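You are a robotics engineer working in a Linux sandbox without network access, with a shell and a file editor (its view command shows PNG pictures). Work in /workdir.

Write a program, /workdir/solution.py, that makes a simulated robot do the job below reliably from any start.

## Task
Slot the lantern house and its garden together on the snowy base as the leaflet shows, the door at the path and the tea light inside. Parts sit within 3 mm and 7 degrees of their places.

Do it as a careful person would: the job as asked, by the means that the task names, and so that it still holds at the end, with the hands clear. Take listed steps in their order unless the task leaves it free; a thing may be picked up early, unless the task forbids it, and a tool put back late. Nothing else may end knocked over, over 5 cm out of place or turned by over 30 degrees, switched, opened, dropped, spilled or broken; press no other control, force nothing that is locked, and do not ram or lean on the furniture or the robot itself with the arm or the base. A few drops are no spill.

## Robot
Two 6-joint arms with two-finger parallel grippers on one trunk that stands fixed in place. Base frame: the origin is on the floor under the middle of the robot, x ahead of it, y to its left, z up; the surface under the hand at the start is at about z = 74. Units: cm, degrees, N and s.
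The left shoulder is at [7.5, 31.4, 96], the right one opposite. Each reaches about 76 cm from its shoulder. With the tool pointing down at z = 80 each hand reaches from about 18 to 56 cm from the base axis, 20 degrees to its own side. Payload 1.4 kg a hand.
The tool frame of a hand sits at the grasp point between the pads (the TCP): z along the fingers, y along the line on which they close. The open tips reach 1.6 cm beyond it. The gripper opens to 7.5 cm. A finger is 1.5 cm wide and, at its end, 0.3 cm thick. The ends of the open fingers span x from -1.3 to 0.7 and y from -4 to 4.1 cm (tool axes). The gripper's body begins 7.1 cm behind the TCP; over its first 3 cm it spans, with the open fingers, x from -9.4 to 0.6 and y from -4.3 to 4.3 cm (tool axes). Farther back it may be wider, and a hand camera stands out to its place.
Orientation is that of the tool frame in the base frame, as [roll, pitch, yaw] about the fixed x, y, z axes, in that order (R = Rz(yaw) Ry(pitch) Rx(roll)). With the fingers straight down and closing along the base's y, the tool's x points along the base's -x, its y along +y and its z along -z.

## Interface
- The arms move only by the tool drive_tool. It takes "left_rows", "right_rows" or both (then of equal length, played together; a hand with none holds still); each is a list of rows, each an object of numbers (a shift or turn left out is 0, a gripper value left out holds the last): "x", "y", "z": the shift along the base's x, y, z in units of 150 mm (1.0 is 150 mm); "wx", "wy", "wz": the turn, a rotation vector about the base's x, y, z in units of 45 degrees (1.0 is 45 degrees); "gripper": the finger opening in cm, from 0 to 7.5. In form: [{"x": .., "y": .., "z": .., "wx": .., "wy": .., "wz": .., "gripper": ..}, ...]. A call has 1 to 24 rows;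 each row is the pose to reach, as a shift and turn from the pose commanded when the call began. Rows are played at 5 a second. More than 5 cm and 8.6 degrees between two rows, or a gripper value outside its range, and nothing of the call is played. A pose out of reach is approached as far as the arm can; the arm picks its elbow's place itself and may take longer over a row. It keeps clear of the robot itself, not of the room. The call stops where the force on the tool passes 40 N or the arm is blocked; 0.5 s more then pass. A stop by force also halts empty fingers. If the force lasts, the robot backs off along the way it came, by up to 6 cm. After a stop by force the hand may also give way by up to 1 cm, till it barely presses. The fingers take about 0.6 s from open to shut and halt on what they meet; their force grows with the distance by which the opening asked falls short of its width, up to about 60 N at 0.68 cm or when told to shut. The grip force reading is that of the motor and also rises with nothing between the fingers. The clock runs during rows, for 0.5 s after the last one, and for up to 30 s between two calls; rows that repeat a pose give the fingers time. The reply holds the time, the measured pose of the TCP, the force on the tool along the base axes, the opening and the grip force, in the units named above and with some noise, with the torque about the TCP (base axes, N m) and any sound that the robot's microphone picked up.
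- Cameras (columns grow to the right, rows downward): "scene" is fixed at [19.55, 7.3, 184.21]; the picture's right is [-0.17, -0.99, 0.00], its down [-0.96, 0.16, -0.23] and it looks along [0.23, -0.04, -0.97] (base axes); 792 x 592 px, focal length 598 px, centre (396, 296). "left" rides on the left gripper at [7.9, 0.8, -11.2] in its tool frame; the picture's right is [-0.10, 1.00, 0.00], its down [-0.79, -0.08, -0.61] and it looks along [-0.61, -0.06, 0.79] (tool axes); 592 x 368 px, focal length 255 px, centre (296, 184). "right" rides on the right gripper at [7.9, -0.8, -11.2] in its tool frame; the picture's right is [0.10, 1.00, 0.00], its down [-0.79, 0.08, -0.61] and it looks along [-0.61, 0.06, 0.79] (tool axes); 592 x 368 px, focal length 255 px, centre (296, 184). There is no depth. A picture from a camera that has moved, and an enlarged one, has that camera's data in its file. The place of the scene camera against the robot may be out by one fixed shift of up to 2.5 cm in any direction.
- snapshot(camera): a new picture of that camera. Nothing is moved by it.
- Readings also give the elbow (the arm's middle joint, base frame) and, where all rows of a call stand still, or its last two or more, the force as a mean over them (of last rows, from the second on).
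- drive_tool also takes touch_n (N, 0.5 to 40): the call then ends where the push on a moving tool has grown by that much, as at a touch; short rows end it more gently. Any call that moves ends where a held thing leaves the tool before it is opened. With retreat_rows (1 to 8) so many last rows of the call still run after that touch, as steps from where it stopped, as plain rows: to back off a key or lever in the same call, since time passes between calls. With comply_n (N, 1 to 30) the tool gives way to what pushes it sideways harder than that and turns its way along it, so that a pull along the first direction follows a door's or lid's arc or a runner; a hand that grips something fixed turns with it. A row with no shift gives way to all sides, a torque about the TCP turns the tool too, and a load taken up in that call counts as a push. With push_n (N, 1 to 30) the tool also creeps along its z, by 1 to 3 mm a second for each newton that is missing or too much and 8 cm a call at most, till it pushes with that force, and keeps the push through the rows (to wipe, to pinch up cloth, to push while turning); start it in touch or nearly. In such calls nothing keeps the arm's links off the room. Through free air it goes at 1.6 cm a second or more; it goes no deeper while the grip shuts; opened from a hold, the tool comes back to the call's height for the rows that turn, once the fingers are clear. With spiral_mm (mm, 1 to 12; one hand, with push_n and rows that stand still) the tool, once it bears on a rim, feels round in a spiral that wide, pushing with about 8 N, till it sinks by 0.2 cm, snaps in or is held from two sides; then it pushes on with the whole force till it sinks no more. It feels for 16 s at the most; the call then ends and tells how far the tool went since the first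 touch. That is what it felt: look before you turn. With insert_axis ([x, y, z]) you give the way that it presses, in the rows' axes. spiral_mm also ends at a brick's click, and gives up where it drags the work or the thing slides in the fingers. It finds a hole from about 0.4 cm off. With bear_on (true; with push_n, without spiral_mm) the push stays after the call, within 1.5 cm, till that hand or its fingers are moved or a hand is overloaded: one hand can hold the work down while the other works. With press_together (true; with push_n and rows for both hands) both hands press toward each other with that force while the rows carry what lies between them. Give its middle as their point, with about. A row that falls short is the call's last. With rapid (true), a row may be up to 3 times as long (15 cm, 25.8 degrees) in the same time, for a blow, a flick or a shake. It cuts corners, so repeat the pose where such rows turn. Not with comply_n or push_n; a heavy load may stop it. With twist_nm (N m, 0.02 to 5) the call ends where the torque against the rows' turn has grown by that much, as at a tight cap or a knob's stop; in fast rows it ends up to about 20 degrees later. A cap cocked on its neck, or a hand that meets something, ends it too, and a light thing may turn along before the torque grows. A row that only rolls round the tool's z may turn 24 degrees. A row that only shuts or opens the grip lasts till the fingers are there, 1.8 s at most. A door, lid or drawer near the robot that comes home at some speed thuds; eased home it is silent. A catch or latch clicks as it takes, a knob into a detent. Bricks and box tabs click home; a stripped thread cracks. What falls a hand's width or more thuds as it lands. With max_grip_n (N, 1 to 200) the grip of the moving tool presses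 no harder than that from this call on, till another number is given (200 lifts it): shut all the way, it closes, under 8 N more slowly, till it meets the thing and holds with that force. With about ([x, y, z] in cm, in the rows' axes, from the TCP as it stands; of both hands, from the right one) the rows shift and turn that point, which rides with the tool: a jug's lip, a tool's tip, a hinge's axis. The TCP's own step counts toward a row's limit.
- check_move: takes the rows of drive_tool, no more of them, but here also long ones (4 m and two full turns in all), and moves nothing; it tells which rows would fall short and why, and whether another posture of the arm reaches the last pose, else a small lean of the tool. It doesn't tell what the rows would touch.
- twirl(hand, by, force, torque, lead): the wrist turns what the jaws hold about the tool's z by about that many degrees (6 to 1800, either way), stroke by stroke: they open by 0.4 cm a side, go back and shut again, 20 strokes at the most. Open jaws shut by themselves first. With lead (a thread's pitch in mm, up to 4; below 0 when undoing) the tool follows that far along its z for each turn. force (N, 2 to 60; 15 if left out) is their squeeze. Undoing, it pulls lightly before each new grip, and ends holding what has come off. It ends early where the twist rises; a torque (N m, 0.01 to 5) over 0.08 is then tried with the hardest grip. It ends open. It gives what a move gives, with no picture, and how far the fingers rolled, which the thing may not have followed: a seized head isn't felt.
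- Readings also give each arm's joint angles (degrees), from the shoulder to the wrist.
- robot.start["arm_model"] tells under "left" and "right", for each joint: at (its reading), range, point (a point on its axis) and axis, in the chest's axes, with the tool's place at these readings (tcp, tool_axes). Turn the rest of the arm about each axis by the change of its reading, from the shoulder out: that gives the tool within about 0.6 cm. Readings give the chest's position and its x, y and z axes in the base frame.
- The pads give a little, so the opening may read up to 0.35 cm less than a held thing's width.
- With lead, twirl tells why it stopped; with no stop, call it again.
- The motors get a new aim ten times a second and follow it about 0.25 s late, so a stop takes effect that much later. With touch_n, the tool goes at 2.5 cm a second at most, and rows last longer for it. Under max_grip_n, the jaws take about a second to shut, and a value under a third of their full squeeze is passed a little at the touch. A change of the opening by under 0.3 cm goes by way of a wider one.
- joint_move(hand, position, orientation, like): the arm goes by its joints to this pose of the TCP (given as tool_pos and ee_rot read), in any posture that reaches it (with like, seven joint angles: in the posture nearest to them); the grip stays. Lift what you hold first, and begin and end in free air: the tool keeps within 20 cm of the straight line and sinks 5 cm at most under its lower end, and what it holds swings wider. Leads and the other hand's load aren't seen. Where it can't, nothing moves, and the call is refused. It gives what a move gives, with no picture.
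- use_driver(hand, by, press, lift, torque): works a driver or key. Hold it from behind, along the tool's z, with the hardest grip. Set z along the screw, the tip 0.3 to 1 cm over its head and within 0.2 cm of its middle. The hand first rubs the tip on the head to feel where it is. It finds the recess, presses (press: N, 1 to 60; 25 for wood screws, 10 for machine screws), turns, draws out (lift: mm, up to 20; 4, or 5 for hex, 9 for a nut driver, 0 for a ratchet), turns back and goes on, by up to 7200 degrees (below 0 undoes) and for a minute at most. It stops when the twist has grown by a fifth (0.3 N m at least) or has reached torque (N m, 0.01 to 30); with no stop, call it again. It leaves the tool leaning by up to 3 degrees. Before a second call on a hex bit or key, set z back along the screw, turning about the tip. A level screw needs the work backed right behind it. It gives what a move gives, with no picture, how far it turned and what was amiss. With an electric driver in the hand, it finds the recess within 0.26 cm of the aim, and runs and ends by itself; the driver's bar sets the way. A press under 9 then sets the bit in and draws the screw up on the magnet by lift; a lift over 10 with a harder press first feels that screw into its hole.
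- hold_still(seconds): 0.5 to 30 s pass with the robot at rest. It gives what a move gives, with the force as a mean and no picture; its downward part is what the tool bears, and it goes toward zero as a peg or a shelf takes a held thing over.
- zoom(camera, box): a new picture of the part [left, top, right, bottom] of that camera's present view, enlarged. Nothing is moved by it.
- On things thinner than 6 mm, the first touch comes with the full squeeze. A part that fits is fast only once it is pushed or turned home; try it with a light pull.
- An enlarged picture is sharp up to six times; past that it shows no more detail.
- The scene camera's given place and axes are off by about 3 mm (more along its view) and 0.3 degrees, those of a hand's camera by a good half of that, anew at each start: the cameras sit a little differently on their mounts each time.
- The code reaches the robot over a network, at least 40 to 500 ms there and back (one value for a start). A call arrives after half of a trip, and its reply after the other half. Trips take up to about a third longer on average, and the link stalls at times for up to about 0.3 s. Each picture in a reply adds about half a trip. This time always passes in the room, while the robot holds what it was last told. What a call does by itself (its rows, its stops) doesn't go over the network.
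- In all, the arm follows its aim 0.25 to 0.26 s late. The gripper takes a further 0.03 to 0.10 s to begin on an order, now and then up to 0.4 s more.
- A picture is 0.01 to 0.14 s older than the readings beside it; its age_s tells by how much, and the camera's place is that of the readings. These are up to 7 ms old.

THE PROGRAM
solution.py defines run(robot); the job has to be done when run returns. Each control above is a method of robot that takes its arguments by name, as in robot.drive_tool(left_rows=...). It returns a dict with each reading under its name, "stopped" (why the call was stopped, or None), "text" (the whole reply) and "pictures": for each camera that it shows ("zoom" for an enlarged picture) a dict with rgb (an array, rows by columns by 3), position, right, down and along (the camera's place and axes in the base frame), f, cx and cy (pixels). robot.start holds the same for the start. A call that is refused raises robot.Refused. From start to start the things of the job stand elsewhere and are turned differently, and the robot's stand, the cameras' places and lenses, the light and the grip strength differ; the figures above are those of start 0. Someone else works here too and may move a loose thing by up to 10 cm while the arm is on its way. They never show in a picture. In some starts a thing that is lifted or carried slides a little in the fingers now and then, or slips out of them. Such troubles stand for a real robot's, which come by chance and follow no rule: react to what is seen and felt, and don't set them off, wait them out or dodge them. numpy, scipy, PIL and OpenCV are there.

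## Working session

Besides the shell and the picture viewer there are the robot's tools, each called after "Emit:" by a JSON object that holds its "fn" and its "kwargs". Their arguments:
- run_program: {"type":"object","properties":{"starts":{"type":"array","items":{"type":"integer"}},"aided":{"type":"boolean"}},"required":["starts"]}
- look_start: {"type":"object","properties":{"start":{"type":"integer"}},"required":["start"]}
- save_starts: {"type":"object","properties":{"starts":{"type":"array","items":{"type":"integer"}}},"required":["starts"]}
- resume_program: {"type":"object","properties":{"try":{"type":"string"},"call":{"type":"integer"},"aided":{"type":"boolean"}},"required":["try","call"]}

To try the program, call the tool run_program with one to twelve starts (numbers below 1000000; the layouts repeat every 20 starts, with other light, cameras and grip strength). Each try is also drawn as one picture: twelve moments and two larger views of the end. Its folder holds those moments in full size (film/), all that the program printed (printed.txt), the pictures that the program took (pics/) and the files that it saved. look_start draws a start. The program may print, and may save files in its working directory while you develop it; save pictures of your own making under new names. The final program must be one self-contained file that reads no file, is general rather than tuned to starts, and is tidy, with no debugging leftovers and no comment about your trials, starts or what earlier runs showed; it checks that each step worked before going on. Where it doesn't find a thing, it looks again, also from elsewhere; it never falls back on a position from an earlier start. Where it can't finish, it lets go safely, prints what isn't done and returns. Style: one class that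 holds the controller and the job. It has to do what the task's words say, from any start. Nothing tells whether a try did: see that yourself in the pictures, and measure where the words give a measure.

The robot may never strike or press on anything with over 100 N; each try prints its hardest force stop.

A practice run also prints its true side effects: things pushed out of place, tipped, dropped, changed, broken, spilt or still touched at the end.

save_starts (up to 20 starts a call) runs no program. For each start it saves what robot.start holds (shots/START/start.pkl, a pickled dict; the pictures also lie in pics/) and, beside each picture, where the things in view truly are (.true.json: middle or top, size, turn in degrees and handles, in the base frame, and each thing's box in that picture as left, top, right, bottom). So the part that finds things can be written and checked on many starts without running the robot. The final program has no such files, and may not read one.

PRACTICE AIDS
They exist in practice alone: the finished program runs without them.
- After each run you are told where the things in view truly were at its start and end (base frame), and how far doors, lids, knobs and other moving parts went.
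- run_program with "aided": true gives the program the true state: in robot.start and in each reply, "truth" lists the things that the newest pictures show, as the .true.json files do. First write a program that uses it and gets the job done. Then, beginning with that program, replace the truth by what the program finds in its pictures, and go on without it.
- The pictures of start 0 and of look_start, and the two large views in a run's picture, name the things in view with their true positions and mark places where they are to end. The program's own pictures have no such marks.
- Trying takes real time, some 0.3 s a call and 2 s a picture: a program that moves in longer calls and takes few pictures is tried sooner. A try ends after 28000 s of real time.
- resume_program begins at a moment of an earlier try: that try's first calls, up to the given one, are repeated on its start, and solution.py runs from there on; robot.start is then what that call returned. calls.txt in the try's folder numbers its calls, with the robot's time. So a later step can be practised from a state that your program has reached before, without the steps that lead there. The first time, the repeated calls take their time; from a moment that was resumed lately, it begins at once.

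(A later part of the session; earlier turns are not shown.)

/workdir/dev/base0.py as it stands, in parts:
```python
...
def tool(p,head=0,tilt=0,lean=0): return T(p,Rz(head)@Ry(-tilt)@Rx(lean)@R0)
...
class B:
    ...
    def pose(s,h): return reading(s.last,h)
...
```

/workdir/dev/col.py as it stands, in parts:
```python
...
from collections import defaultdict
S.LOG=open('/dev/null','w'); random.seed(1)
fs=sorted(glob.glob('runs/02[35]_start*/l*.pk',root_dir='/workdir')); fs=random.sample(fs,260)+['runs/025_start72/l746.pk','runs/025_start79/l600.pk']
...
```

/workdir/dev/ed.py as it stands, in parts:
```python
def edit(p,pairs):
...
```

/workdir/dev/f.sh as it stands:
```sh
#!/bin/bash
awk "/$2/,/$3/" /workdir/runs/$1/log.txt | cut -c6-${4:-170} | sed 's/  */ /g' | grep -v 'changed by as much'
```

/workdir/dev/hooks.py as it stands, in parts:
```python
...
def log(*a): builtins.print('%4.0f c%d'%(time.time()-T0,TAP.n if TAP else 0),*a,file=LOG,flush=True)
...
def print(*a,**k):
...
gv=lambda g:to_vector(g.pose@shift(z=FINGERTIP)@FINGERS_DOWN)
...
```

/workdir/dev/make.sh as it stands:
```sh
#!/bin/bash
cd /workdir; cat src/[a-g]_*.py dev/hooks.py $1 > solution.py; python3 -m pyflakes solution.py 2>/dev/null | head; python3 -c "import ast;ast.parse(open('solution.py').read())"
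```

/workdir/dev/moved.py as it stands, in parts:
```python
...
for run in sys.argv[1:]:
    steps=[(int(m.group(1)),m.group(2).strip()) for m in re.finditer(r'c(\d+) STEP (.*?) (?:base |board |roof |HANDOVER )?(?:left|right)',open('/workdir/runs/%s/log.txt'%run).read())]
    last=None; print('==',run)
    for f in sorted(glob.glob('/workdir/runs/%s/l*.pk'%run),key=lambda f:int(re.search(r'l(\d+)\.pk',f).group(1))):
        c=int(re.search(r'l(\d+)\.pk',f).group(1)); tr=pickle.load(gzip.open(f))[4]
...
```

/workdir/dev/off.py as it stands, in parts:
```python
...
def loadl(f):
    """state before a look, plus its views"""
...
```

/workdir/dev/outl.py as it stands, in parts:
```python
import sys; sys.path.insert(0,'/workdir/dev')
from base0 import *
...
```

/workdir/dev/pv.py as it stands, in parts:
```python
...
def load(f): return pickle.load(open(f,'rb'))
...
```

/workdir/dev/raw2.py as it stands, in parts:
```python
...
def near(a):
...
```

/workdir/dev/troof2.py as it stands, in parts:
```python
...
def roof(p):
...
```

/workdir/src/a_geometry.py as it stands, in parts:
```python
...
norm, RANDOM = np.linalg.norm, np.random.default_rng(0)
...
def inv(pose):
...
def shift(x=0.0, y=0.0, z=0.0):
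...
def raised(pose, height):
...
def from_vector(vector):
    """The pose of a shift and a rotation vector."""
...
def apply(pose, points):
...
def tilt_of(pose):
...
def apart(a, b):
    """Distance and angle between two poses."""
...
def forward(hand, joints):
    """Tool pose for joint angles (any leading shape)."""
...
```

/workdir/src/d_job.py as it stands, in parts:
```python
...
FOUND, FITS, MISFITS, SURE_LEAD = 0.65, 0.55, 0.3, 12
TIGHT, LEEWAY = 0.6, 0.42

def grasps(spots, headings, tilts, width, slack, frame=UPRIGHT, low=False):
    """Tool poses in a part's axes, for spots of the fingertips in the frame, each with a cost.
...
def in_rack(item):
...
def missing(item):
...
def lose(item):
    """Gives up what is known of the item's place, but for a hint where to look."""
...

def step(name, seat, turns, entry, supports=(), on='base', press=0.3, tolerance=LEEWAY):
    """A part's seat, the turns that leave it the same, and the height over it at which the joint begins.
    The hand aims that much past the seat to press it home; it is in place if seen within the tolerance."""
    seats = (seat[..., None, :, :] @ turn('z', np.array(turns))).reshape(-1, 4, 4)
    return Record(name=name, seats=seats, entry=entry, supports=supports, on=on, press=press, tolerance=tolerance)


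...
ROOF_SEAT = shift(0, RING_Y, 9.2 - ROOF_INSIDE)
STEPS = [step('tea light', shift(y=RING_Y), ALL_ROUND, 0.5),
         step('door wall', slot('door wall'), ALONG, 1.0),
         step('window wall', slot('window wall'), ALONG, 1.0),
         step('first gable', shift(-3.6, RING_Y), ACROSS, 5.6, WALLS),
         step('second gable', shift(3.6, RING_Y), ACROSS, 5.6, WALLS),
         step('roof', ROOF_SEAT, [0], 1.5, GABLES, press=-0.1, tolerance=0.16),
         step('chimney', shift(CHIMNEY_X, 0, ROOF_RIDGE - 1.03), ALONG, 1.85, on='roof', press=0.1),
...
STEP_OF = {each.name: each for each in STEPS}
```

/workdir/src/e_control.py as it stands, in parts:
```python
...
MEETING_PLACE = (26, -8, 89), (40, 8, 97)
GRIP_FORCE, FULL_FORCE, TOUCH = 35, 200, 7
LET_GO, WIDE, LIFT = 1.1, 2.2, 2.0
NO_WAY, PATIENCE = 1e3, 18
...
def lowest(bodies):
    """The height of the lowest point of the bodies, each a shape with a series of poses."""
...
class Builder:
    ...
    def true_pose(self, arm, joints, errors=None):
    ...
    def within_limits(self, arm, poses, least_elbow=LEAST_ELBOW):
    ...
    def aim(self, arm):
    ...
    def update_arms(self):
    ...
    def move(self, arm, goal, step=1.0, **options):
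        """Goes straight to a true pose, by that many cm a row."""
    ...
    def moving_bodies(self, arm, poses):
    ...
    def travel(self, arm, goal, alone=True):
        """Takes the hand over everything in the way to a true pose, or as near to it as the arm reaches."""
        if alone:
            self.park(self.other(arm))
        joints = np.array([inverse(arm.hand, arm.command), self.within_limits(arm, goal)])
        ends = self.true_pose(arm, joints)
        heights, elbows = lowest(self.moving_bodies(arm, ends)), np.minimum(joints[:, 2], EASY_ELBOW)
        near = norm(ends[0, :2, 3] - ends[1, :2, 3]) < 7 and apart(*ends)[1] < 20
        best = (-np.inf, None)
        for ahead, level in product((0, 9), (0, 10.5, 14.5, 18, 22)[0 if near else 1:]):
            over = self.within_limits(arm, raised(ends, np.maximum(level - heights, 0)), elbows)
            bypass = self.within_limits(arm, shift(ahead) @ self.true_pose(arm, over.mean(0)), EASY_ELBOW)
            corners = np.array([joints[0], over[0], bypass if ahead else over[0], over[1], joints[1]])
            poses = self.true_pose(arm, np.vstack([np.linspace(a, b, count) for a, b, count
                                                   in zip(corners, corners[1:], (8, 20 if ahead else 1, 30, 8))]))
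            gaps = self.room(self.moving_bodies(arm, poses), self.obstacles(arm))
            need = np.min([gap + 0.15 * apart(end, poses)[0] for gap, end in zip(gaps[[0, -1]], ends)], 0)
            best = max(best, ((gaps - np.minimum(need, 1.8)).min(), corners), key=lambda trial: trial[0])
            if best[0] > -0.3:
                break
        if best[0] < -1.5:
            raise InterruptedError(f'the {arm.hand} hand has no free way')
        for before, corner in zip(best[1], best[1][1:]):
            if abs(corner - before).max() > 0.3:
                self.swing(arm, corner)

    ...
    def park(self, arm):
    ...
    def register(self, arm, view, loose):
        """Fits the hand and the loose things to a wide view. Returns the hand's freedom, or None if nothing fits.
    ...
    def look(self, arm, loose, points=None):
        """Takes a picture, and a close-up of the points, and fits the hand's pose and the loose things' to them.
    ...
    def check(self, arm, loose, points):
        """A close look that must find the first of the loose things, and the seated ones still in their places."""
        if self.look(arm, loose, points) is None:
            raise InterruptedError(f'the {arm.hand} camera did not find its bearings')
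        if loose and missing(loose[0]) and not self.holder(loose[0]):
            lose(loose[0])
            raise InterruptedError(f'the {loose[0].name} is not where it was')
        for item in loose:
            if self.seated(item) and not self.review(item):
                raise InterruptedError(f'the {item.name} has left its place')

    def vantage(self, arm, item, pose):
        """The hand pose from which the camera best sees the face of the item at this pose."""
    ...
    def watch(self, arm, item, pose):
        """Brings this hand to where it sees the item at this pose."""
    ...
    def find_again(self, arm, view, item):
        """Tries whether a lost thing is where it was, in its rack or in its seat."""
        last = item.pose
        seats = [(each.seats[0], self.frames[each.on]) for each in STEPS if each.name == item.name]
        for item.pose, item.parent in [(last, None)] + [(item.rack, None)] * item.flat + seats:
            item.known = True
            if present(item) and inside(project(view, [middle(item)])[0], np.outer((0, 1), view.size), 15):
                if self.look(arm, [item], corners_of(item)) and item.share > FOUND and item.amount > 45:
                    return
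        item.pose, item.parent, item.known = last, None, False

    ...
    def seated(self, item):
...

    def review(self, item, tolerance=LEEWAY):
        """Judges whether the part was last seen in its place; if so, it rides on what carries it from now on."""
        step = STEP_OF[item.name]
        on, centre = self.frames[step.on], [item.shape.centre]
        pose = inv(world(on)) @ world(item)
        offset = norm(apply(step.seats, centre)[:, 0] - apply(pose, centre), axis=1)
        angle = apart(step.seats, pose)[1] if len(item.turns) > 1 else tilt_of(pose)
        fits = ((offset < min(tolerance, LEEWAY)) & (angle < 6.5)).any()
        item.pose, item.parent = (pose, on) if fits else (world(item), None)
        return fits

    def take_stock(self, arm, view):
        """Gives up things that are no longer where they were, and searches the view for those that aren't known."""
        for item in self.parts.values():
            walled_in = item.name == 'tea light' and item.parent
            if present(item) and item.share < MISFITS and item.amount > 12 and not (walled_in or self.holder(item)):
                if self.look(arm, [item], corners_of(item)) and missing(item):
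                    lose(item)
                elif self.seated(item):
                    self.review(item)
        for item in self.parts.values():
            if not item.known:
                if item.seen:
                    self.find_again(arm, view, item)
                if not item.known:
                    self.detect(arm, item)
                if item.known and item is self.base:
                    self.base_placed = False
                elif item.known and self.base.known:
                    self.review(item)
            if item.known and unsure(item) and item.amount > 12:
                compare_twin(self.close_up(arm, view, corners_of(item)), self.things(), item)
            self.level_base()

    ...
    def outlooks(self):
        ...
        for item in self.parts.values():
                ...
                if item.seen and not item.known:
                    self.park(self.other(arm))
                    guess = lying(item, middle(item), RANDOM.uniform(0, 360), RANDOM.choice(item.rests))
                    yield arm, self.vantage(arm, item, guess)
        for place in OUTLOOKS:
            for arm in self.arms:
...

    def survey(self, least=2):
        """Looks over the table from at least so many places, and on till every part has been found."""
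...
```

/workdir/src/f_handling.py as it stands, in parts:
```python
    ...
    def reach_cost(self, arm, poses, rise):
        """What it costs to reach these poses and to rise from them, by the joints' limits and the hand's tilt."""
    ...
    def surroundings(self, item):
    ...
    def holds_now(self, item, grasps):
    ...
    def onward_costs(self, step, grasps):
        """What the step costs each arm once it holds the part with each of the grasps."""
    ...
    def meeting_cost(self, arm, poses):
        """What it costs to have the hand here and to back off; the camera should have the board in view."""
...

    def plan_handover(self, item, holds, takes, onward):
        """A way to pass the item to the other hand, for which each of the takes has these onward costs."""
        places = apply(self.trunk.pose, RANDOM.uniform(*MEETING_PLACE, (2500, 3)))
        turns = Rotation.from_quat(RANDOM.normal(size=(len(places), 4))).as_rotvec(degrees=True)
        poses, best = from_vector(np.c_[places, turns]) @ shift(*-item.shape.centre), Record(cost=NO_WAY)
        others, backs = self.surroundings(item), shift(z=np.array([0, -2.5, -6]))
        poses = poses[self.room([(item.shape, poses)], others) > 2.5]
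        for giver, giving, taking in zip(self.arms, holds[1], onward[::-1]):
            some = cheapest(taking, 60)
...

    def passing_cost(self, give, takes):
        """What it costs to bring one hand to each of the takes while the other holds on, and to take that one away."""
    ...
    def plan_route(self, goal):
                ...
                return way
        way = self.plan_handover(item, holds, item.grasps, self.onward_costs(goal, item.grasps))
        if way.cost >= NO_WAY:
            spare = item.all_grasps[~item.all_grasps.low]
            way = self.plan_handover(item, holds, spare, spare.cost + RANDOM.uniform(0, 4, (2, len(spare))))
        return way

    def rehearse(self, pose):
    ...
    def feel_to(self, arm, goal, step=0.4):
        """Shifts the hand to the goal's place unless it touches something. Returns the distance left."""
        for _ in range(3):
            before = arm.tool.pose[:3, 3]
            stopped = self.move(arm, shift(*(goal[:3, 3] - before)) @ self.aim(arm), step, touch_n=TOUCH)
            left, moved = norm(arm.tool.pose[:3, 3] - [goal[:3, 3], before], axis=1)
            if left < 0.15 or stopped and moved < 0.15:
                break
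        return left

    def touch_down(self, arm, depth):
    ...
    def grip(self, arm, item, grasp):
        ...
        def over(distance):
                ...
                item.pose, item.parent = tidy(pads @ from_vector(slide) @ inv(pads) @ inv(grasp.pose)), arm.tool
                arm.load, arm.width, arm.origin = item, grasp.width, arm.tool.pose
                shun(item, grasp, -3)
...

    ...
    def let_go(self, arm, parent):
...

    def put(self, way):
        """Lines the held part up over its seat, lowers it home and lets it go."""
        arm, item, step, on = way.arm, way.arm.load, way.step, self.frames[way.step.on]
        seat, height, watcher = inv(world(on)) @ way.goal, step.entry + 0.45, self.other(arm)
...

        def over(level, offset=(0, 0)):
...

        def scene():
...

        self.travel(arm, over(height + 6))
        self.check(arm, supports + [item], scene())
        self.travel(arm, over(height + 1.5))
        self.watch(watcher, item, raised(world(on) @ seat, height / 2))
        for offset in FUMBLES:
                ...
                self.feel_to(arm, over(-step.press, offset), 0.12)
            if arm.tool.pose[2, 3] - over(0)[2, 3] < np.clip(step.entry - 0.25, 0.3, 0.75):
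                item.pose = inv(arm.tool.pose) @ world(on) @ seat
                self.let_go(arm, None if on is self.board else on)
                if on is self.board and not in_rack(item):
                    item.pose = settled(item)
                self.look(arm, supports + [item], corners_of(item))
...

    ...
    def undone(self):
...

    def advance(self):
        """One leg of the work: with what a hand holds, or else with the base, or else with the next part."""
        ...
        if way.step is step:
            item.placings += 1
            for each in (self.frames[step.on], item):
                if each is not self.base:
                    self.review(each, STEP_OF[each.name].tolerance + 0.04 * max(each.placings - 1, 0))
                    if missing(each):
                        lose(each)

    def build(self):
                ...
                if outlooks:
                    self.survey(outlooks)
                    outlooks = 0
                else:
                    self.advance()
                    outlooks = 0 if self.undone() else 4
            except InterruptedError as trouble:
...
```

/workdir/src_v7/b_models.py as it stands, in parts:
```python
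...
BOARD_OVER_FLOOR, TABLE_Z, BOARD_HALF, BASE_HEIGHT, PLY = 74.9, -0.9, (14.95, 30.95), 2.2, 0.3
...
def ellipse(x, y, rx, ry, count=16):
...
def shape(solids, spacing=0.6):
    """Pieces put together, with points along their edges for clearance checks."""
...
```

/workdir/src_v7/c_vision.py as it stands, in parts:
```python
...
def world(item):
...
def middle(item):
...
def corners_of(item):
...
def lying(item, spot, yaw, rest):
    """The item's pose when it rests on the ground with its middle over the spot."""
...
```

```bash
cd /workdir && bash dev/f.sh 035_start128 "c668 STEP" "c763 " 200 | grep -v " look " | cut -c1-130 | grep -v "base [01]" | tail -32; cat src/a_geometry.py | sed -n 1,200p | grep -n "^def \|^[A-Z_, ]* =" | cut -c1-130
```

```text
c668 STEP snowman base left 0.6 [ 0. 0. 4.3 0. -0. 180. ] w 0.3
c679 hover [ 0.12 0.13 -0.24 0.08 -0.03 0.19]
c683 feel left 0.13 F [0.7, 0.4, 1.1]
c686 closed gap 0.23
c688 feel left 0.12 F [-1.0, -0.5, -1.1]
c696 NOTE the snowman slipped out of the fingers; looking round
c696 SURVEY 2
c697 ! stopped in row 1 (left hand): the held thing left the tool
c697 NOTE the right arm was stopped on its way; looking round
c697 SURVEY 2
c704 snowman 0.71/163 [ 0.23 -0.4 -1.38 -1.46 -0.81 -1.77] err [-0.41 -0.07 0.73] yaw -122.0/-120.0 tilt 1.7/0
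c704 released snowman [ 0.29 -0.45 0.73 -1.34 -0.99 -1.8 ] 0.71/163 not seated
c706 snowman 0.75/18 [-0.16 0.06 0. 0.61 -0.26 0.07] err [-0.29 0.06 0.73] yaw -121.9/-120.0 tilt 1.5/0
c706 STEP snowman base left 0.5 [ 0. 0. 4.3 0. -0. 180. ] w 0.3
c714 hover [-0.02 0.05 -0.26 -0.09 -0.11 -0.51]
c718 feel left 0.14 F [0.0, -0.6, 0.6]
c721 closed gap 0.19
c723 feel left 0.11 F [-0.8, 0.1, -0.8]
c733 snowman 0.89/99 [ 0.18 0.14 -0.53 1.68 -2.66 0.67] err [-0.02 -0.13 0.2 ] yaw -119.5/-120.0 tilt 3.3/1
c733 hover [-0.08 0.03 -0.35 1.85 2.75 -0.88]
c738 snowman 0.88/96 [-0.02 -0. -0.01 -0.02 0.17 0.01] err [ 0.03 -0.11 0.25] yaw -120.6/-121.0 tilt 0.2/4
c738 hover [-0.02 -0.06 0. 0.11 -0.18 0.29]
c743 snowman 0.88/96 [ 0.02 -0. 0. -0.02 -0. 0.06] err [ 0.05 -0.09 0.18] yaw -120.2/-121.0 tilt 0.1/4
c745 feel left 0.96 F [0.1, 0.5, 1.3]
c751 snowman 0.90/94 [-0.04 -0. -0.01 0.04 0.13 0.01] err [ 0.02 -0.12 0.23] yaw -120.2/-121.0 tilt 0.2/4
c751 hover [-0.03 -0.04 -0.48 0.04 -0.16 -0.12]
c756 snowman 0.86/96 [ 0.03 -0. 0. 0.02 -0.15 0.07] err [-0.01 -0.11 0.16] yaw -120.2/-121.0 tilt 0.4/4
c756 hover [ 0.09 0.01 -0.22 0.04 0.35 -0.04]
c761 snowman 0.88/97 [ 0.01 0.01 0.01 -0.03 0.13 -0.02] err [-0. -0.21 0.26] yaw -120.3/-121.0 tilt 0.2/4
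23:AROUND, NO_POINTS = np.r_[np.eye(3), -np.eye(3)], np.zeros((0, 3))
26:def inv(pose):
33:def shift(x=0.0, y=0.0, z=0.0):
39:def turn(axis, degrees):
47:def planar(x, y, z, yaw):
51:def raised(pose, height):
55:def from_vector(vector):
63:def to_vector(pose):
68:def tidy(pose):
72:def apply(pose, points):
76:def yaw_of(pose):
80:def tilt_of(pose):
84:def wrap(degrees):
88:def apart(a, b):
94:def between(start, goal, shares):
100:def row_shares(start, goal, step, degrees):
108:SIDE = {'left': 1, 'right': -1}
109:SHOULDER_X, SHOULDER_Y, SHOULDER_Z, SHOULDER_OUT = 6.0, 30.0, 96.0, 2.0
110:UPPER_ARM, FOREARM, WRIST = 26.4, 25.225, 7.4
111:STRAIGHT_ELBOW, LEAST_ELBOW, EASY_ELBOW = 13.78, 26, 42
112:ARM_REACH = 45.0
113:WRIST_TO_TCP = shift(4.4, 0, 16.63)
114:FINGERTIP = 1.6
115:FINGERS_DOWN = turn('y', 180)
116:JOINT_LOW = np.array([-100, -40, 25, -60, 25, -118])
117:JOINT_HIGH = np.array([100, 110, 160, 88, 155, 118])
118:ROW_LIMITS = np.array([3.0, 7.5, 4, 4, 4, 0.12])  # for the tool's shift and turn, the big joints and the stretch
121:def forward(hand, joints):
131:def inverse(hand, pose, least_elbow=STRAIGHT_ELBOW):
151:def rows_through(hand, joints):
165:def joint_margin(joints):
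169:def hand_pose(x, y, z, heading=0.0, tilt=0.0):
```

```bash
cd /workdir && export OMP_NUM_THREADS=1; cat > dev/roofsv.py <<'E'
import sys; sys.path.insert(0,'/workdir')
from dev.raw2 import *
S.LOG=open('/dev/null','w')
for run in sys.argv[1:]:
    txt=open('/workdir/runs/%s/log.txt'%run.split(':')[0]).read()
    c0=int(run.split(':')[1]) if ':' in run else int(re.findall(r'c(\d+) SURVEY',txt)[-1]); run=run.split(':')[0]
    fs=sorted([(int(re.findall(r'l(\d+)\.pk',f)[0]),f) for f in glob.glob('/workdir/runs/%s/l*.pk'%run)])
    fs=[f for c,f in fs if c>c0][:4]; pose=None; print(run,re.findall(r'FINAL roof.*',txt))
    for f in fs:
        b,arm,loose,points,views=loadl(f.replace('/workdir/','')); r=b.parts['roof']; ch=b.parts['chimney']
        b.register(arm,views[0],loose); s0=(r.share,r.amount,ch.share,ch.amount)
        if pose is not None: r.pose=pose
        b.update_arms(); b.register(arm,views[0],loose+[r]); pose=r.pose
        print('   %.2f/%d ch %.2f/%d ->'%s0,'%.2f'%r.share,(apply(r.pose,[r.shape.centre])-apply(ROOF_SEAT,[r.shape.centre]))[0],'%.1f'%apart(ROOF_SEAT,r.pose)[1])
E
python3 dev/roofsv.py 035_start129:711 035_start129:845 035_start134:696 035_start120 035_start122 035_start123 035_start125 035_start126 035_start127 035_start128 035_start130 035_start135 2>&1 | tail -70
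```

```text
035_start129 ['FINAL roof [ 0.31 -0.19  0.31] yaw 4 tilt 4']
   0.49/56 ch 0.37/11 -> 0.93 [ 0.56 -0.02 -0.  ] 4.5
   0.47/26 ch 0.00/0 -> 0.58 [ 0.31 -0.14 -0.  ] 4.8
   0.49/27 ch 0.00/0 -> 0.50 [ 0.25 -0.16 -0.  ] 5.1
   0.00/0 ch 0.00/0 -> 0.00 [ 0.25 -0.16 -0.  ] 5.1
035_start129 ['FINAL roof [ 0.31 -0.19  0.31] yaw 4 tilt 4']
   0.54/60 ch 0.64/16 -> 0.90 [ 0.54  0.01 -0.  ] 3.9
   0.66/6 ch 0.00/0 -> 0.81 [ 0.39 -0.01 -0.  ] 4.6
   0.58/128 ch 0.79/22 -> 0.90 [ 0.83 -0.23  0.  ] 5.4
   0.49/79 ch 0.67/24 -> 0.81 [ 0.89 -0.18  0.  ] 6.4
035_start134 ['FINAL roof [ 0.11 -0.03  0.11] yaw 0 tilt 0']
   0.78/34 ch 0.00/0 -> 0.93 [-0.31  0.12  0.  ] 1.8
   0.67/64 ch 0.46/21 -> 0.79 [-0.23 -0.04  0.  ] 4.8
   0.00/0 ch 0.00/0 -> 0.00 [-0.23 -0.04  0.  ] 4.8
   0.00/0 ch 0.00/0 -> 0.00 [-0.23 -0.04  0.  ] 4.8
035_start120 ['FINAL roof [ 0.05 -0.    0.01] yaw 0 tilt 0']
   0.84/44 ch 0.97/21 -> 0.84 [ 0.08 -0.11 -0.  ] 0.7
   0.80/76 ch 0.87/20 -> 0.76 [ 0.17 -0.13 -0.  ] 1.2
   0.96/131 ch 0.83/40 -> 0.97 [ 0.07 -0.06 -0.  ] 0.6
   0.93/118 ch 0.92/20 -> 0.87 [ 0.08 -0.09 -0.  ] 0.9
035_start122 ['FINAL roof [0.07 0.05 0.11] yaw 0 tilt 0']
   0.94/12 ch 0.00/0 -> 0.88 [ 0.13  0.06 -0.  ] 0.1
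   0.80/56 ch 1.00/20 -> 0.79 [ 0.03  0.16 -0.  ] 1.0
   0.85/113 ch 1.00/33 -> 0.84 [ 0.12 -0.04 -0.  ] 1.0
   0.90/101 ch 0.83/39 -> 0.95 [ 0.02  0.17 -0.  ] 1.8
035_start123 ['FINAL roof [-0.2   0.    0.11] yaw 0 tilt 0']
   0.85/9 ch 0.00/0 -> 0.92 [-0.12  0.03 -0.  ] 0.7
   0.76/20 ch 0.00/0 -> 0.64 [-0.25 -0.05 -0.  ] 1.0
   0.88/142 ch 0.87/42 -> 0.89 [-0.31  0.06 -0.  ] 1.7
   0.85/102 ch 1.00/8 -> 0.87 [-0.26  0.02 -0.  ] 1.7
035_start125 ['FINAL roof [-0.08 -0.03  0.01] yaw 0 tilt 0']
   0.93/22 ch 0.00/0 -> 0.93 [-0.09 -0.08 -0.  ] 0.5
   0.71/5 ch 1.00/2 -> 0.71 [-0.09 -0.11 -0.  ] 0.4
   0.88/132 ch 0.84/33 -> 0.87 [-0.13  0.01 -0.  ] 0.4
   0.87/108 ch 0.86/30 -> 0.90 [-0.08 -0.02 -0.  ] 0.7
035_start126 ['FINAL roof [0.07 0.1  0.01] yaw 0 tilt 0']
   0.87/51 ch 1.00/16 -> 0.92 [0.06 0.03 0.  ] 1.5
   0.80/12 ch 0.00/0 -> 0.80 [0.03 0.03 0.  ] 1.2
   0.87/31 ch 0.74/40 -> 0.86 [-0.02  0.05  0.  ] 1.9
   0.73/59 ch 0.92/28 -> 0.84 [0.04 0.05 0.  ] 2.0
035_start127 ['FINAL roof [ 0.09 -0.    0.01] yaw 0 tilt 0']
   0.79/58 ch 0.84/19 -> 0.81 [ 0.08 -0.03  0.  ] 0.6
   0.83/58 ch 1.00/18 -> 0.87 [0.04 0.01 0.  ] 0.8
   0.77/38 ch 1.00/0 -> 0.76 [0.06 0.01 0.  ] 0.9
   0.92/140 ch 0.96/19 -> 0.93 [ 0.08 -0.01  0.  ] 0.6
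035_start128 ['FINAL roof [0.03 0.06 0.11] yaw -1 tilt 0']
   0.92/49 ch 1.00/18 -> 0.92 [-0.12  0.06  0.  ] 1.2
   1.00/1 ch 0.00/0 -> 1.00 [-0.12  0.04  0.  ] 1.2
   0.97/93 ch 1.00/31 -> 0.94 [-0.09  0.03  0.  ] 1.9
   0.91/114 ch 0.94/30 -> 0.92 [-0.04  0.06  0.  ] 0.8
035_start130 ['FINAL roof [ 0.04 -0.    0.01] yaw 0 tilt 0']
   0.90/86 ch 0.91/25 -> 0.94 [0.02 0.02 0.  ] 0.9
   0.86/47 ch 0.95/18 -> 0.84 [0.01 0.05 0.  ] 2.0
   0.97/78 ch 0.85/21 -> 0.95 [0.03 0.05 0.  ] 0.9
   0.83/25 ch 0.00/0 -> 0.90 [ 0.02 -0.01  0.  ] 1.0
035_start135 ['FINAL roof [-0.06  0.01  0.01] yaw 0 tilt 0']
   0.91/79 ch 0.91/20 -> 0.91 [0.01 0.02 0.  ] 0.7
   0.80/10 ch 0.00/0 -> 0.70 [ 0.   -0.03  0.  ] 1.2
   0.93/147 ch 0.77/34 -> 0.94 [-0.06  0.05  0.  ] 0.4
   0.87/115 ch 0.92/29 -> 0.87 [-0.09  0.05  0.  ] 0.9
```

```bash
cd /workdir && cp -r src src_v8 && cat dev/ed.py && cat > /tmp/e.py <<'E'
import sys; sys.path.insert(0,'/workdir/dev')
from ed import *
edit('d_job.py',[
("TIGHT, LEEWAY = 0.6, 0.42","TIGHT, LEEWAY, DEGREES_PER_CM = 0.6, 0.42, 15.5"),
('''on='base', press=0.3, tolerance=LEEWAY):
    """A part's seat, the turns that leave it the same, and the height over it at which the joint begins.
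    The hand aims that much past the seat to press it home; it is in place if seen within the tolerance."""''',
'''on='base', press=0.3, snug=LEEWAY, leeway=LEEWAY):
    """A part's seat, the turns that leave it the same, and the height over it at which the joint begins.
    The hand aims that much past the seat to press it home. The part is in its place if it is seen within
    the snug distance when it is let go, and within the leeway later on."""'''),
("press=press, tolerance=tolerance)","press=press, snug=snug, leeway=leeway)"),
("press=-0.1, tolerance=0.16)","press=-0.1, snug=0.16, leeway=0.3)"),
])
edit('e_control.py',[
("""            best = max(best, ((gaps - np.minimum(need, 1.8)).min(), corners), key=lambda trial: trial[0])
            if best[0] > -0.3:
                break
        if best[0] < -1.5:
            raise InterruptedError(f'the {arm.hand} hand has no free way')
        for before, corner in zip(best[1], best[1][1:]):
""","""            if (gaps - np.minimum(need, 1.8)).min() > -1.5:
                best = max(best, ((gaps - np.minimum(need, BERTH)).min(), corners), key=lambda trial: trial[0])
            if best[0] > -0.3:
                break
        if best[1] is None:
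            raise InterruptedError(f'the {arm.hand} hand has no free way')
        for before, corner in zip(best[1], best[1][1:]):
"""),
("LET_GO, WIDE, LIFT = 1.1, 2.2, 2.0","LET_GO, WIDE, LIFT, BERTH = 1.1, 2.2, 2.0, 2.8"),
("""            if self.seated(item) and not self.review(item):
                raise InterruptedError(f'the {item.name} has left its place')
""","""            if self.seated(item) and not self.review(item, 0.7 if item.flat else None):
                lose(item)
                raise InterruptedError(f'the {item.name} seems to have left its place')
"""),
('''"""Tries whether a lost thing is where it was, in its rack or in its seat."""''','''"""Tries whether a lost thing is in its seat, in its rack or where it was."""'''),
("in [(last, None)] + [(item.rack, None)] * item.flat + seats:","in seats + [(item.rack, None)] * item.flat + [(last, None)]:"),
("def review(self, item, tolerance=LEEWAY):","def review(self, item, tolerance=None):"),
("fits = ((offset < min(tolerance, LEEWAY)) & (angle < 6.5)).any()","fits = np.maximum(offset, angle / DEGREES_PER_CM).min() < (tolerance or step.leeway)"),
("""                if self.look(arm, [item], corners_of(item)) and missing(item):
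                    lose(item)
                elif self.seated(item):
                    self.review(item)
""","""                if self.look(arm, [item], corners_of(item)) and (missing(item) or self.seated(item) and not self.review(item)):
                    lose(item)
"""),
("""                    guess = lying(item, middle(item), RANDOM.uniform(0, 360), RANDOM.choice(item.rests))
                    yield arm, self.vantage(arm, item, guess)
""","""                    fallen = lying(item, middle(item), RANDOM.uniform(0, 360), RANDOM.choice(item.rests))
                    stood = item.flat and tilt_of(item.pose) < 20 and item.pose[2, 3] < BASE_HEIGHT + 2
                    yield arm, self.vantage(arm, item, item.pose if stood else fallen)
"""),
])
edit('f_handling.py',[
("""        way = self.plan_handover(item, holds, item.grasps, self.onward_costs(goal, item.grasps))
        if way.cost >= NO_WAY:
            spare = item.all_grasps[~item.all_grasps.low]
            way = self.plan_handover(item, holds, spare, spare.cost + RANDOM.uniform(0, 4, (2, len(spare))))
        return way
""","""        onward = self.onward_costs(goal, item.grasps)
        way = self.plan_handover(item, holds, item.grasps, onward)
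        if way.cost >= NO_WAY:
            spare = item.all_grasps[~item.all_grasps.low]
            back = np.array([self.passing_cost(give, item.grasps) for give in spare]) + onward[::-1, None]
            costs = spare.cost + np.minimum(back.min(2), 12) + RANDOM.uniform(0, 4, (2, len(spare)))
            way = self.plan_handover(item, holds, spare, costs)
        return way
"""),
('''        """Shifts the hand to the goal's place unless it touches something. Returns the distance left."""
        for _ in range(3):
            before = arm.tool.pose[:3, 3]
            stopped = self.move(arm, shift(*(goal[:3, 3] - before)) @ self.aim(arm), step, touch_n=TOUCH)
            left, moved = norm(arm.tool.pose[:3, 3] - [goal[:3, 3], before], axis=1)
            if left < 0.15 or stopped and moved < 0.15:
                break
        return left
''','''        """Shifts the hand to the goal's place unless it touches something; each leg makes up for the drift so far.
        Returns the distance left."""
        start, end, stops = arm.tool.pose[:3, 3], goal[:3, 3], 0
        for place in [*np.linspace(start, end, int(norm(end - start) / 2) + 2)[1:], end, end]:
            before = arm.tool.pose[:3, 3]
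            stopped = self.move(arm, shift(*(place - before)) @ self.aim(arm), step, touch_n=TOUCH)
            left, moved = norm(arm.tool.pose[:3, 3] - [end, before], axis=1)
            stops += bool(stopped)
            if left < 0.15 or stopped and (moved < 0.15 or stops == 3):
                break
        return left
'''),
("arm.load, arm.width, arm.origin = item, grasp.width, arm.tool.pose","arm.load, arm.width, arm.origin = item, grasp.width, giver.origin if giver else arm.tool.pose"),
('''    def put(self, way):
        """Lines the held part up over its seat, lowers it home and lets it go."""
''','''    def stand_off(self, arm, pose):
        """The sideways shift that gives the hand and its load a wide berth on their way down to this pose."""
        shifts = shift(*np.r_[[(0, 0)], ellipse(0, 0, 2, 2, 8)].T)
        poses = (shifts[:, None] @ raised(pose, np.arange(0, 12, 1.5))).reshape(-1, 4, 4)
        room = self.room(self.moving_bodies(arm, poses), self.surroundings(arm.load)).reshape(len(shifts), -1).min(1)
        costs = self.reach_cost(arm, shifts @ pose, 0) / 20 + 0.2 * norm(shifts[:, :3, 3], axis=1) - np.minimum(room, BERTH)
        return shifts[costs.argmin()]

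    def put(self, way):
        """Lines the held part up over its seat, lowers it home and lets it go.
        A part that binds deep in a long slot is let go there, so that it can slide home."""
'''),
("""        self.travel(arm, over(height + 6))
        self.check(arm, supports + [item], scene())
        self.travel(arm, over(height + 1.5))
""","""        aside = self.stand_off(arm, over(height + 1.5))
        self.travel(arm, aside @ over(height + 6))
        self.check(arm, supports + [item], scene())
        self.travel(arm, aside @ over(height + 1.5))
"""),
("""            if arm.tool.pose[2, 3] - over(0)[2, 3] < np.clip(step.entry - 0.25, 0.3, 0.75):
                item.pose = inv(arm.tool.pose) @ world(on) @ seat
                self.let_go(arm, None if on is self.board else on)
                if on is self.board and not in_rack(item):
""","""            short = arm.tool.pose[2, 3] - over(0)[2, 3]
            if short < max(np.clip(step.entry - 0.25, 0.3, 0.75), step.entry / 2 - 0.8):
                item.pose = inv(arm.tool.pose) @ raised(world(on) @ seat, max(short, 0))
                self.let_go(arm, None if on is self.board else on)
                item.pose = seat
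                if on is self.board and not in_rack(item):
"""),
("""            for each in (self.frames[step.on], item):
                if each is not self.base:
                    self.review(each, STEP_OF[each.name].tolerance + 0.04 * max(each.placings - 1, 0))
                    if missing(each):
                        lose(each)
""","""            self.judge(item)
"""),
("""            item.placings += 1
""",""),
('''    def advance(self):''','''    def judge(self, item):
        """Reviews a part that has just been let go, with what carries it and what rides on it."""
        item.placings += 1
        for each in STEPS:
            other = self.parts[each.name]
            if other is item or other.parent is item or each.name == STEP_OF[item.name].on:
                self.review(other, min(each.snug + 0.04 * max(other.placings - 1, 0), each.leeway))
                if missing(other):
                    lose(other)

    def inspect(self):
        """Looks with both hands whether the roof, which only rests on the house, has stayed in its place."""
        roof = self.parts['roof']
        for arm in self.arms:
            self.park(self.other(arm))
            self.watch(arm, roof, world(roof))
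            self.check(arm, [self.base, roof, self.parts['chimney']], corners_of(roof))

    def advance(self):'''),
("""                    self.survey(outlooks)
                    outlooks = 0
""","""                    self.survey(outlooks)
                    if not self.undone():
                        self.inspect()
                    outlooks = 0
"""),
])
E
python3 /tmp/e.py && bash dev/make.sh && cat dev/sim.py | head -60; cat dev/pa.sh; cat dev/plan_all.py
```

```text
def edit(p,pairs):
    p='/workdir/src/'+p if '/' not in p else p
    s=open(p).read()
    for a,b in pairs:
        assert a in s,(p,a)
        s=s.replace(a,b,1)
    open(p,'w').write(s)
def block(p,a,b,new):
    p='/workdir/src/'+p if '/' not in p else p
    s=open(p).read(); i=s.index(a); j=s.index(b,i) if b else len(s)
    open(p,'w').write(s[:i]+new+s[j:])
from dev.off import *
import json,glob
def truths(i):
    out={}
    for f in glob.glob('/workdir/shots/%d/pics/*.true.json'%i):
        d=json.load(open(f)); d=d if isinstance(d,list) else d.get('things',d)
        for t in d: out[(t['name'],tuple(np.round(t['centre'],0)))]=t
    return list(out.values())
class R:
    Refused=Exception
def setup(i):
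    r=R(); r.start=pickle.load(open('/workdir/shots/%d/start.pkl'%i,'rb')); tr=truths(i); b=Builder(r)
    A=[];Bp=[]
    for t in tr:
        for k,n in (('door wall','door wall'),('window wall','window wall'),('snowman','snowman'),('picket fence','fence')):
            if t['name']==k: A.append(RACKS[n][:2]); Bp.append(t['centre'][:2]); yaw=t['yaw']+90
    g=[t for t in tr if t['name']=='gable wall']
    if len(g)==2: A.append((-9,-19.1)); Bp.append(np.mean([t['centre'][:2] for t in g],0)); yaw=g[0]['yaw']
    bd=[t for t in tr if 'board' in t['name']]
    if A: T=turn('z',yaw); P=shift(*(np.mean(Bp,0)-apply(T,[np.r_[np.mean(A,0),0]])[0,:2]),74.9)@T
    else: P=planar(*bd[0]['centre'][:2],74.9,bd[0]['yaw']+90); yaw=bd[0]['yaw']+90
    st=inv(P); b.errors[:3]=st[0,3],st[1,3],yaw_of(st); b.update_arms(); b.boardpose=P
    for n,k in (('base','snowy base'),('tea light','battery tea light'),('roof','folded roof'),('chimney','chimney')):
        L=[t for t in tr if t['name']==k]; it=b.parts[n]
        if not L: continue
        t=L[0]; c=apply(st,[t['centre']])[0]; rest=it.rests[0]
        if n=='chimney' and t['tilt']>45: rest=it.rests[1]
        it.pose=lying(it,c[:2],t['yaw']-yaw,rest); it.known=it.seen=True
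        if 3<t['tilt']<45:
            k=(abs(c[:2])-BOARD_HALF).argmax(); out=np.zeros(3); out[k]=np.sign(c[k]); m=middle(it)
            it.pose=shift(*c)@from_vector(np.r_[0,0,0,np.cross([0,0,1],out)*t['tilt']])@shift(*-m)@it.pose
    L=[t for t in tr if 'leaflet' in t['name']]
    if L: b.leaflet.pose=st@planar(*L[0]['centre'][:2],74,L[0]['yaw']+90)@shift(-9.6)
    else: b.leaflet.pose=shift(22,0,TABLE_Z)
    for a in b.arms: a.command=a.read=forward(a.hand,b.own_side(a,PARK)); a.parked=True
    b.update_arms(); return b
cd /workdir; python3 dev/plan_all.py 0 1 2 3 4 5 6 7 8 9 > /tmp/pa0.txt 2>&1 & python3 dev/plan_all.py 10 11 12 13 14 15 16 17 18 19 > /tmp/pa1.txt 2>&1; wait; cat /tmp/pa0.txt /tmp/pa1.txt
import sys; sys.path.insert(0,'/workdir')
from dev.sim import *
import time
def dry(b,out):
    def deliver(item,w):
        if w.step is None:
            out.append('{H%s%.0f}'%(w.arm.hand[0],w.cost)); t=b.other(w.arm); w.arm.load=None; t.load=item; t.width=w.take.width; item.parent=t.tool; item.pose=inv(w.take.pose); return
        out.append(('[%s %s%.0f]'%(item.name[:5],w.arm.hand[0],w.cost)) if w.step.on=='board' else '%s%.1f'%(w.arm.hand[0],w.cost))
        w.arm.load=None; item.parent=None; item.pose=w.goal; item.share=1
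    def carry(w): b.base.pose=w.path[-1]; out.append('base %s (%d %d %d)'%(w.arm.hand[0],*b.base.pose[:2,3].round(),round(yaw_of(b.base.pose))))
    b.deliver=deliver; b.carry_base=carry
if __name__=='__main__':
  S.LOG=open('/dev/null','w')
  for i in map(int,sys.argv[1:]):
    b=setup(i); t=time.time(); out=[]; dry(b,out)
    for k in range(25):
        if not b.undone(): break
        try: b.advance()
        except InterruptedError as e: out.append('NONE %s'%e); break
    print(i,*out,'%.0fs'%(time.time()-t),flush=True)
```

```bash
cd /workdir && export OMP_NUM_THREADS=1; cat > /tmp/w.py <<'E'
import sys; sys.path.insert(0,'/workdir')
from dev.raw2 import *
from dev.plan_all import dry
import time
S.LOG=open('/dev/null','w')
for c in sys.argv[1:]:
  for k in range(2):
    b,arm,loose,points,views=loadl(near('035_start129:'+c)); out=[]; dry(b,out); t=time.time()
    for i in range(7):
        b.advance()
        if b.undone()[0].name!='first tabbed half': break
    print(c,*out,'%.0fs'%(time.time()-t),flush=True)
E
python3 /tmp/w.py 891 > /tmp/a.txt 2>&1 & python3 /tmp/w.py 1000 2>&1 | tail; wait; tail /tmp/a.txt
cat > /tmp/w2.py <<'E'
import sys; sys.path.insert(0,'/workdir')
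from dev.raw2 import *
import time
S.LOG=open('/dev/null','w')
run=sys.argv[1]; txt=open('/workdir/runs/%s/log.txt'%run).read()
fs=sorted([(int(re.findall(r'l(\d+)\.pk',f)[0]),f) for f in glob.glob('/workdir/runs/%s/l*.pk'%run)])
for c in map(int,re.findall(r'c(\d+) +closed',txt)):
    f=[f for k,f in fs if k>c][0]; b,arm,loose,points,views=loadl(f.replace('/workdir/',''))
    if not arm.load: continue
    t=time.time(); a=b.stand_off(arm,raised(b.aim(arm),-4.5)); t1=time.time()-t
    goal=a@b.aim(arm); arm.command=forward(arm.hand,b.within_limits(arm,raised(arm.origin,2))); lv=[]
    b.swing=lambda arm,j: lv.append(lowest(b.moving_bodies(arm,b.true_pose(arm,j)[None]))[0]); t=time.time(); b.travel(arm,goal,alone=False)
    print(arm.load.name,(inv(world(b.base))[:3,:3]@a[:3,3]),'%.2fs'%t1,np.array(lv),'%.2fs'%(time.time()-t))
E
python3 /tmp/w2.py 035_start127 2>&1 | tail -20
```

```text
1000 {Hr27} {Hl16} {Hr26} {Hl12} {Hr23} {Hl14} {Hr24} 18s
1000 {Hr24} {Hl16} {Hr24} {Hl12} {Hr25} {Hl12} {Hr23} 19s
891 {Hl15} {Hr12} l1.6 3s
891 {Hl15} {Hr12} l1.6 3s
tea light [0. 0. 0.] 0.01s [10.5  10.5   9.21] 0.01s
door wall [ 0.72 -1.95 -0.  ] 0.01s [10.5 10.5  8.6] 0.01s
window wall [-0.72  1.95  0.  ] 0.01s [10.5  10.5   8.63] 0.01s
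first gable [0. 0. 0.] 0.01s [10.5  14.28] 0.01s
second gable [0. 0. 0.] 0.01s [10.5  14.29] 0.01s
roof [0. 0. 0.] 0.02s [21.37 19.66 14.67] 0.09s
chimney [0. 0. 0.] 0.01s [10.5  18.78] 0.01s
first tabbed half [-1.89  0.87  0.  ] 0.02s [18.   17.71  8.66] 0.03s
second tabbed half [ 1.89 -0.87 -0.  ] 0.02s [10.5  10.5   8.66] 0.01s
first pointed half [0. 0. 0.] 0.01s [10.5  15.45] 0.01s
second pointed half [0. 0. 0.] 0.01s [19.14 21.35 15.5 ] 0.04s
snowman [0. 0. 0.] 0.02s [14.5  14.5   8.69] 0.02s
fence [0. 0. 0.] 0.02s [10.5  10.5   8.67] 0.01s
```

```bash
cd /workdir && export OMP_NUM_THREADS=1; cat > /tmp/w.py <<'E'
import sys; sys.path.insert(0,'/workdir')
from dev.raw2 import *
from dev.plan_all import dry
import time
S.LOG=open('/dev/null','w')
for c in sys.argv[1:]:
    b,arm,loose,points,views=loadl(near('035_start129:'+c)); out=[]; dry(b,out); t=time.time(); it=b.parts['first tabbed half']
    for i in range(7):
        b.advance()
        if b.undone()[0].name!='first tabbed half': break
        h=b.holds_now(it,it.grasps)[0][0]
        print(out[-1],gv(h),np.round(b.passing_cost(h,it.grasps)).astype(int))
    print(c,*out,'%.0fs'%(time.time()-t),flush=True)
E
python3 /tmp/w.py 891 1000 2>&1 | tail -20
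```

```text
{Hl15} [  -0.65    0.      1.78   -0.   -150.     -0.  ] [0 0 0 0 0 0 0 0 0 0 0 0 0 0]
{Hr12} [  0.    0.    5.7   0.  -47.    0. ] [1000 1000 1000 1000 1000 1000 1000 1000 1000 1000 1000 1000 1000 1000]
891 {Hl15} {Hr12} l1.6 3s
{Hr23} [ -0.04  -0.     1.31 155.88   0.    90.  ] [0 0 0 0 0 0 0 0 0 0 0 0 0 0]
{Hl16} [  -2.07    0.      2.96 -173.87   -0.     46.59] [0 0 0 0 0 0 0 0 0 0 0 0 0 0]
{Hr24} [  0.04  -0.     6.44 155.88   0.    90.  ] [1000    4    4    4    4    4    4    4    4    4    4    4 1000 1000]
{Hl13} [  -2.07    0.      2.96 -173.87   -0.     46.59] [0 0 0 0 0 0 0 0 0 0 0 0 0 0]
{Hr25} [  0.4   -0.     6.23 -90.    -0.   155.88] [1000 1000 1000 1000 1000 1000 1000 1000 1000 1000 1000 1000    4    4]
{Hl14} [  -0.65   -0.      1.78 -173.87   -0.     46.59] [0 0 0 0 0 0 0 0 0 0 0 0 0 0]
{Hr25} [ -0.04   0.     3.9  -90.    -0.   155.88] [1000 1000 1000 1000 1000 1000 1000 1000 1000 1000 1000    1    1    2]
1000 {Hr23} {Hl16} {Hr24} {Hl13} {Hr25} {Hl14} {Hr25} 20s
```

```bash
cd /workdir && export OMP_NUM_THREADS=1; cat > /tmp/e.py <<'E'
import sys; sys.path.insert(0,'/workdir/dev')
from ed import *
edit('f_handling.py',[
('''    def plan_handover(self, item, holds, takes, onward):
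        """A way to pass the item to the other hand, for which each of the takes has these onward costs."""
        places = apply(self.trunk.pose, RANDOM.uniform(*MEETING_PLACE, (2500, 3)))
        turns = Rotation.from_quat(RANDOM.normal(size=(len(places), 4))).as_rotvec(degrees=True)
        poses, best = from_vector(np.c_[places, turns]) @ shift(*-item.shape.centre), Record(cost=NO_WAY)
        others, backs = self.surroundings(item), shift(z=np.array([0, -2.5, -6]))
        poses = poses[self.room([(item.shape, poses)], others) > 2.5]
''','''    def meeting_poses(self, item):
        """Many poses of the item in the free air between the hands."""
        places = apply(self.trunk.pose, RANDOM.uniform(*MEETING_PLACE, (2500, 3)))
        turns = Rotation.from_quat(RANDOM.normal(size=(len(places), 4))).as_rotvec(degrees=True)
        poses = from_vector(np.c_[places, turns]) @ shift(*-item.shape.centre)
        return poses[self.room([(item.shape, poses)], self.surroundings(item)) > 2.5]

    def return_costs(self, arm, item, gives, onward):
        """What it would cost the arm to pass the item on from each of the gives to a usual grasp with these onward costs."""
        poses = self.meeting_poses(item)
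        taking = onward + self.meeting_cost(self.other(arm), poses[:, None] @ item.grasps.pose)
        some = np.argsort(taking.min(1))[:300]
        return np.array([(taking[some] + self.meeting_cost(arm, poses[some] @ give.pose)[:, None]
                          + self.passing_cost(give, item.grasps)).min() for give in gives])

    def plan_handover(self, item, holds, takes, onward):
        """A way to pass the item to the other hand, for which each of the takes has these onward costs."""
        poses, best = self.meeting_poses(item), Record(cost=NO_WAY)
        others, backs = self.surroundings(item), shift(z=np.array([0, -2.5, -6]))
'''),
("""            back = np.array([self.passing_cost(give, item.grasps) for give in spare]) + onward[::-1, None]
            costs = spare.cost + np.minimum(back.min(2), 12) + RANDOM.uniform(0, 4, (2, len(spare)))
            way = self.plan_handover(item, holds, spare, costs)
""","""            back = [self.return_costs(arm, item, spare, costs) for arm, costs in zip(self.arms, onward[::-1])]
            costs = spare.cost + np.minimum(back, 30) + RANDOM.uniform(0, 4, (2, len(spare)))
            way = self.plan_handover(item, holds, spare, costs)
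"""),
])
E
python3 /tmp/e.py && bash dev/make.sh && sed -i 's/^        print(out\[-1\].*$/        pass/' /tmp/w.py && python3 /tmp/w.py 891 1000 1000 1000 1030 1030 1050 2>&1 | tail -20
```

```text
891 {Hl24} {Hr8} l1.6 6s
1000 {Hr43} {Hl37} {Hr41} {Hl38} {Hr41} {Hl37} {Hr44} 36s
1000 {Hr48} {Hl33} {Hr11} l1.6 11s
1000 {Hr44} {Hl27} {Hr12} l1.6 10s
1030 {Hl38} {Hr42} {Hl38} {Hr42} {Hl38} {Hr42} [first l1] 31s
1030 {Hl37} {Hr41} {Hl36} {Hr45} {Hl33} {Hr16} l1.2 26s
1050 {Hr41} {Hl40} {Hr43} {Hl36} {Hr13} l0.8 21s
```

```bash
cd /workdir && cat dev/fall.sh; sed -n 1,60p dev/fall2.py
```

```text
export OMP_NUM_THREADS=1; cd /workdir; python3 dev/fall.py 0 2>&1 | tail -30 > /tmp/a.txt & python3 dev/fall.py 1 2>&1 | tail -30 > /tmp/b.txt; wait; cat /tmp/a.txt /tmp/b.txt | sort | sed 's/  */ /g' | cut -c1-170
import sys,glob,time; sys.path.insert(0,'/workdir')
from dev.off import *
from collections import Counter
S.LOG=open('/dev/null','w')
for f in sys.argv[1:]:
    st,reply,name,vs=pickle.load(open('/workdir/dev/fallen/%s.pk'%f,'rb')); b=unpack(st,None,reply); it=b.parts[name]
    for a in b.arms: a.load=None
    G=it.all_grasps; picks=raised(it.pose@G.pose,0.25*G.low); rc=b.reach_costs(picks,3); others=b.surroundings(it); print(f,name,to_vector(it.pose),len(G))
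    rows=[]
    for i in np.flatnonzero(rc.min(0)<NO_WAY):
        B=b.hand_bodies(b.arms[0],picks[i:i+1],G.opening[i]); gaps=[(clearance(m,p,o.shape,world(o))[0],o.name,k) for k,(m,p) in enumerate(B) for o in others]; gaps.sort()
        rows.append((-gaps[0][0],'  %s w%.1f o%.1f rc %.0f %s'%(gv(G[i]),G.width[i],G.opening[i],rc[:,i].min(),[('%.2f'%g,n,k) for g,n,k in gaps[:2]])))
    for r in sorted(rows)[:8]: print(r[1])
```

```bash
cd /workdir && cat dev/fall.py | head -50; time timeout 560 bash dev/fall.sh
```

```text
import sys,glob,time; sys.path.insert(0,'/workdir')
from dev.off import *
S.LOG=open('/dev/null','w')
for f in sorted(glob.glob('/workdir/dev/fallen/*.pk'))[int(sys.argv[1])::2]:
    st,reply,name,vs=pickle.load(open(f,'rb')); b=unpack(st,None,reply); it=b.parts[name]; t=time.time()
    for a in b.arms: a.load=None
    h=b.holds_now(it,it.all_grasps); w=b.plan_route(STEP_OF[name])
    print(f[-15:-3],name,middle(it),'tilt %d'%tilt_of(it.pose),'holds',(h[1]<NO_WAY).sum(1),'%.1f'%w.cost,*(() if w.cost>=NO_WAY else (w.step.on if w.step else 'HANDOVER',w.arm.hand,gv(w.grasp),'w %.1f'%w.grasp.width)),'%.0fs'%(time.time()-t),flush=True)
_start72_004 fence [5.01 8.83 2.25] tilt 1 holds [48 12] 0.5 base left [ 0. 0. 2.2 0. -10. 0. ] w 0.3 0s
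_start72_279 second gable [ -9.1 -21.94 5.51] tilt 1 holds [16 24] 0.8 base right [ 0. 0. 7. 0. -10. 0.] w 0.3 0s
_start72_548 first tabbed half [4.84 4.21 1.75] tilt 63 holds [0 0] 1000.0 5s
_start72_672 second tabbed half [-5.09 26.04 0.53] tilt 96 holds [22 0] 7.3 HANDOVER left [ 0. 0.22 0.77 -54.34 54.34 77.6 ] w 4.8 0s
_start73_187 window wall [-3.78 21.41 2.47] tilt 58 holds [6 0] 11.0 HANDOVER left [ 0. 0.22 -0.16 -54.34 -54.34 -77.6 ] w 4.8 1s
_start73_499 snowman [ 3.33 16.67 1.51] tilt 122 holds [0 0] 1000.0 10s
_start75_083 tea light [ 2.21 -14.02 1.67] tilt 1 holds [0 2] 3.1 base right [-0. 0. 0.7 0. -0. 90. ] w 3.6 0s
_start75_328 second gable [ -8.97 -21.69 4.6 ] tilt 0 holds [16 20] 0.9 base right [ 0. 0. 7. 0. -10. 0.] w 0.3 0s
_start75_428 roof [ 3.04 -17.73 3.45] tilt 0 holds [40 88] 0.9 base right [ -0.3 0. 5.4 15.69 -0. 179.32] w 0.3 0s
_start75_642 second tabbed half [ 7.05 -2.61 0. ] tilt 90 holds [31 4] 7.6 HANDOVER right [ 0. 0.22 0.77 -54.34 54.34 77.6 ] w 4.8 0s
_start76_165 door wall [-8.89 10.32 1.25] tilt 104 holds [22 4] 10.6 HANDOVER left [ -4.3 0.01 3.8 0. 127.28 127.28] w 5.6 1s
_start76_397 second gable [ -6.93 -25.72 2.24] tilt 65 holds [ 1 16] 4.9 base right [ 0. 0. 7. 0. -30. 0.] w 0.3 0s
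_start76_637 second tabbed half [-13.34 -0.35 4.72] tilt 0 holds [2 2] 1.0 base left [ 0. 0. 5.7 0. -20. 0. ] w 0.3 0s
_start78_069 chimney [-10.58 -39.33 0.89] tilt 1 holds [ 0 77] 0.7 roof right [ 0. 0. 2.3 0. -10. 0. ] w 2.6 0s
_start79_238 first gable [ -8.85 -19.14 4.57] tilt 35 holds [0 2] 10.3 board right [ -3.59 0. 3.11 -46.59 -0. 173.87] w 0.3 0s
_start79_372 second gable [ 3. -21.24 0.12] tilt 89 holds [2 9] 7.9 HANDOVER right [ -0.85 0.22 1.12 -54.34 54.34 77.6 ] w 6.6 0s
_start79_557 second tabbed half [-5.02 26.06 0.62] tilt 98 holds [15 0] 9.5 HANDOVER left [ 0. 0.01 1.15 -69.28 69.28 69.28] w 4.8 0s
real	0m12.882s
user	0m21.367s
sys	0m0.501s
```

```bash
cd /workdir && python3 -c "import solution" && df -h . | tail -1 && du -sh runs
```

```text
/dev/vda        252G  9.6G   72G  12% /
8.0G	runs
```

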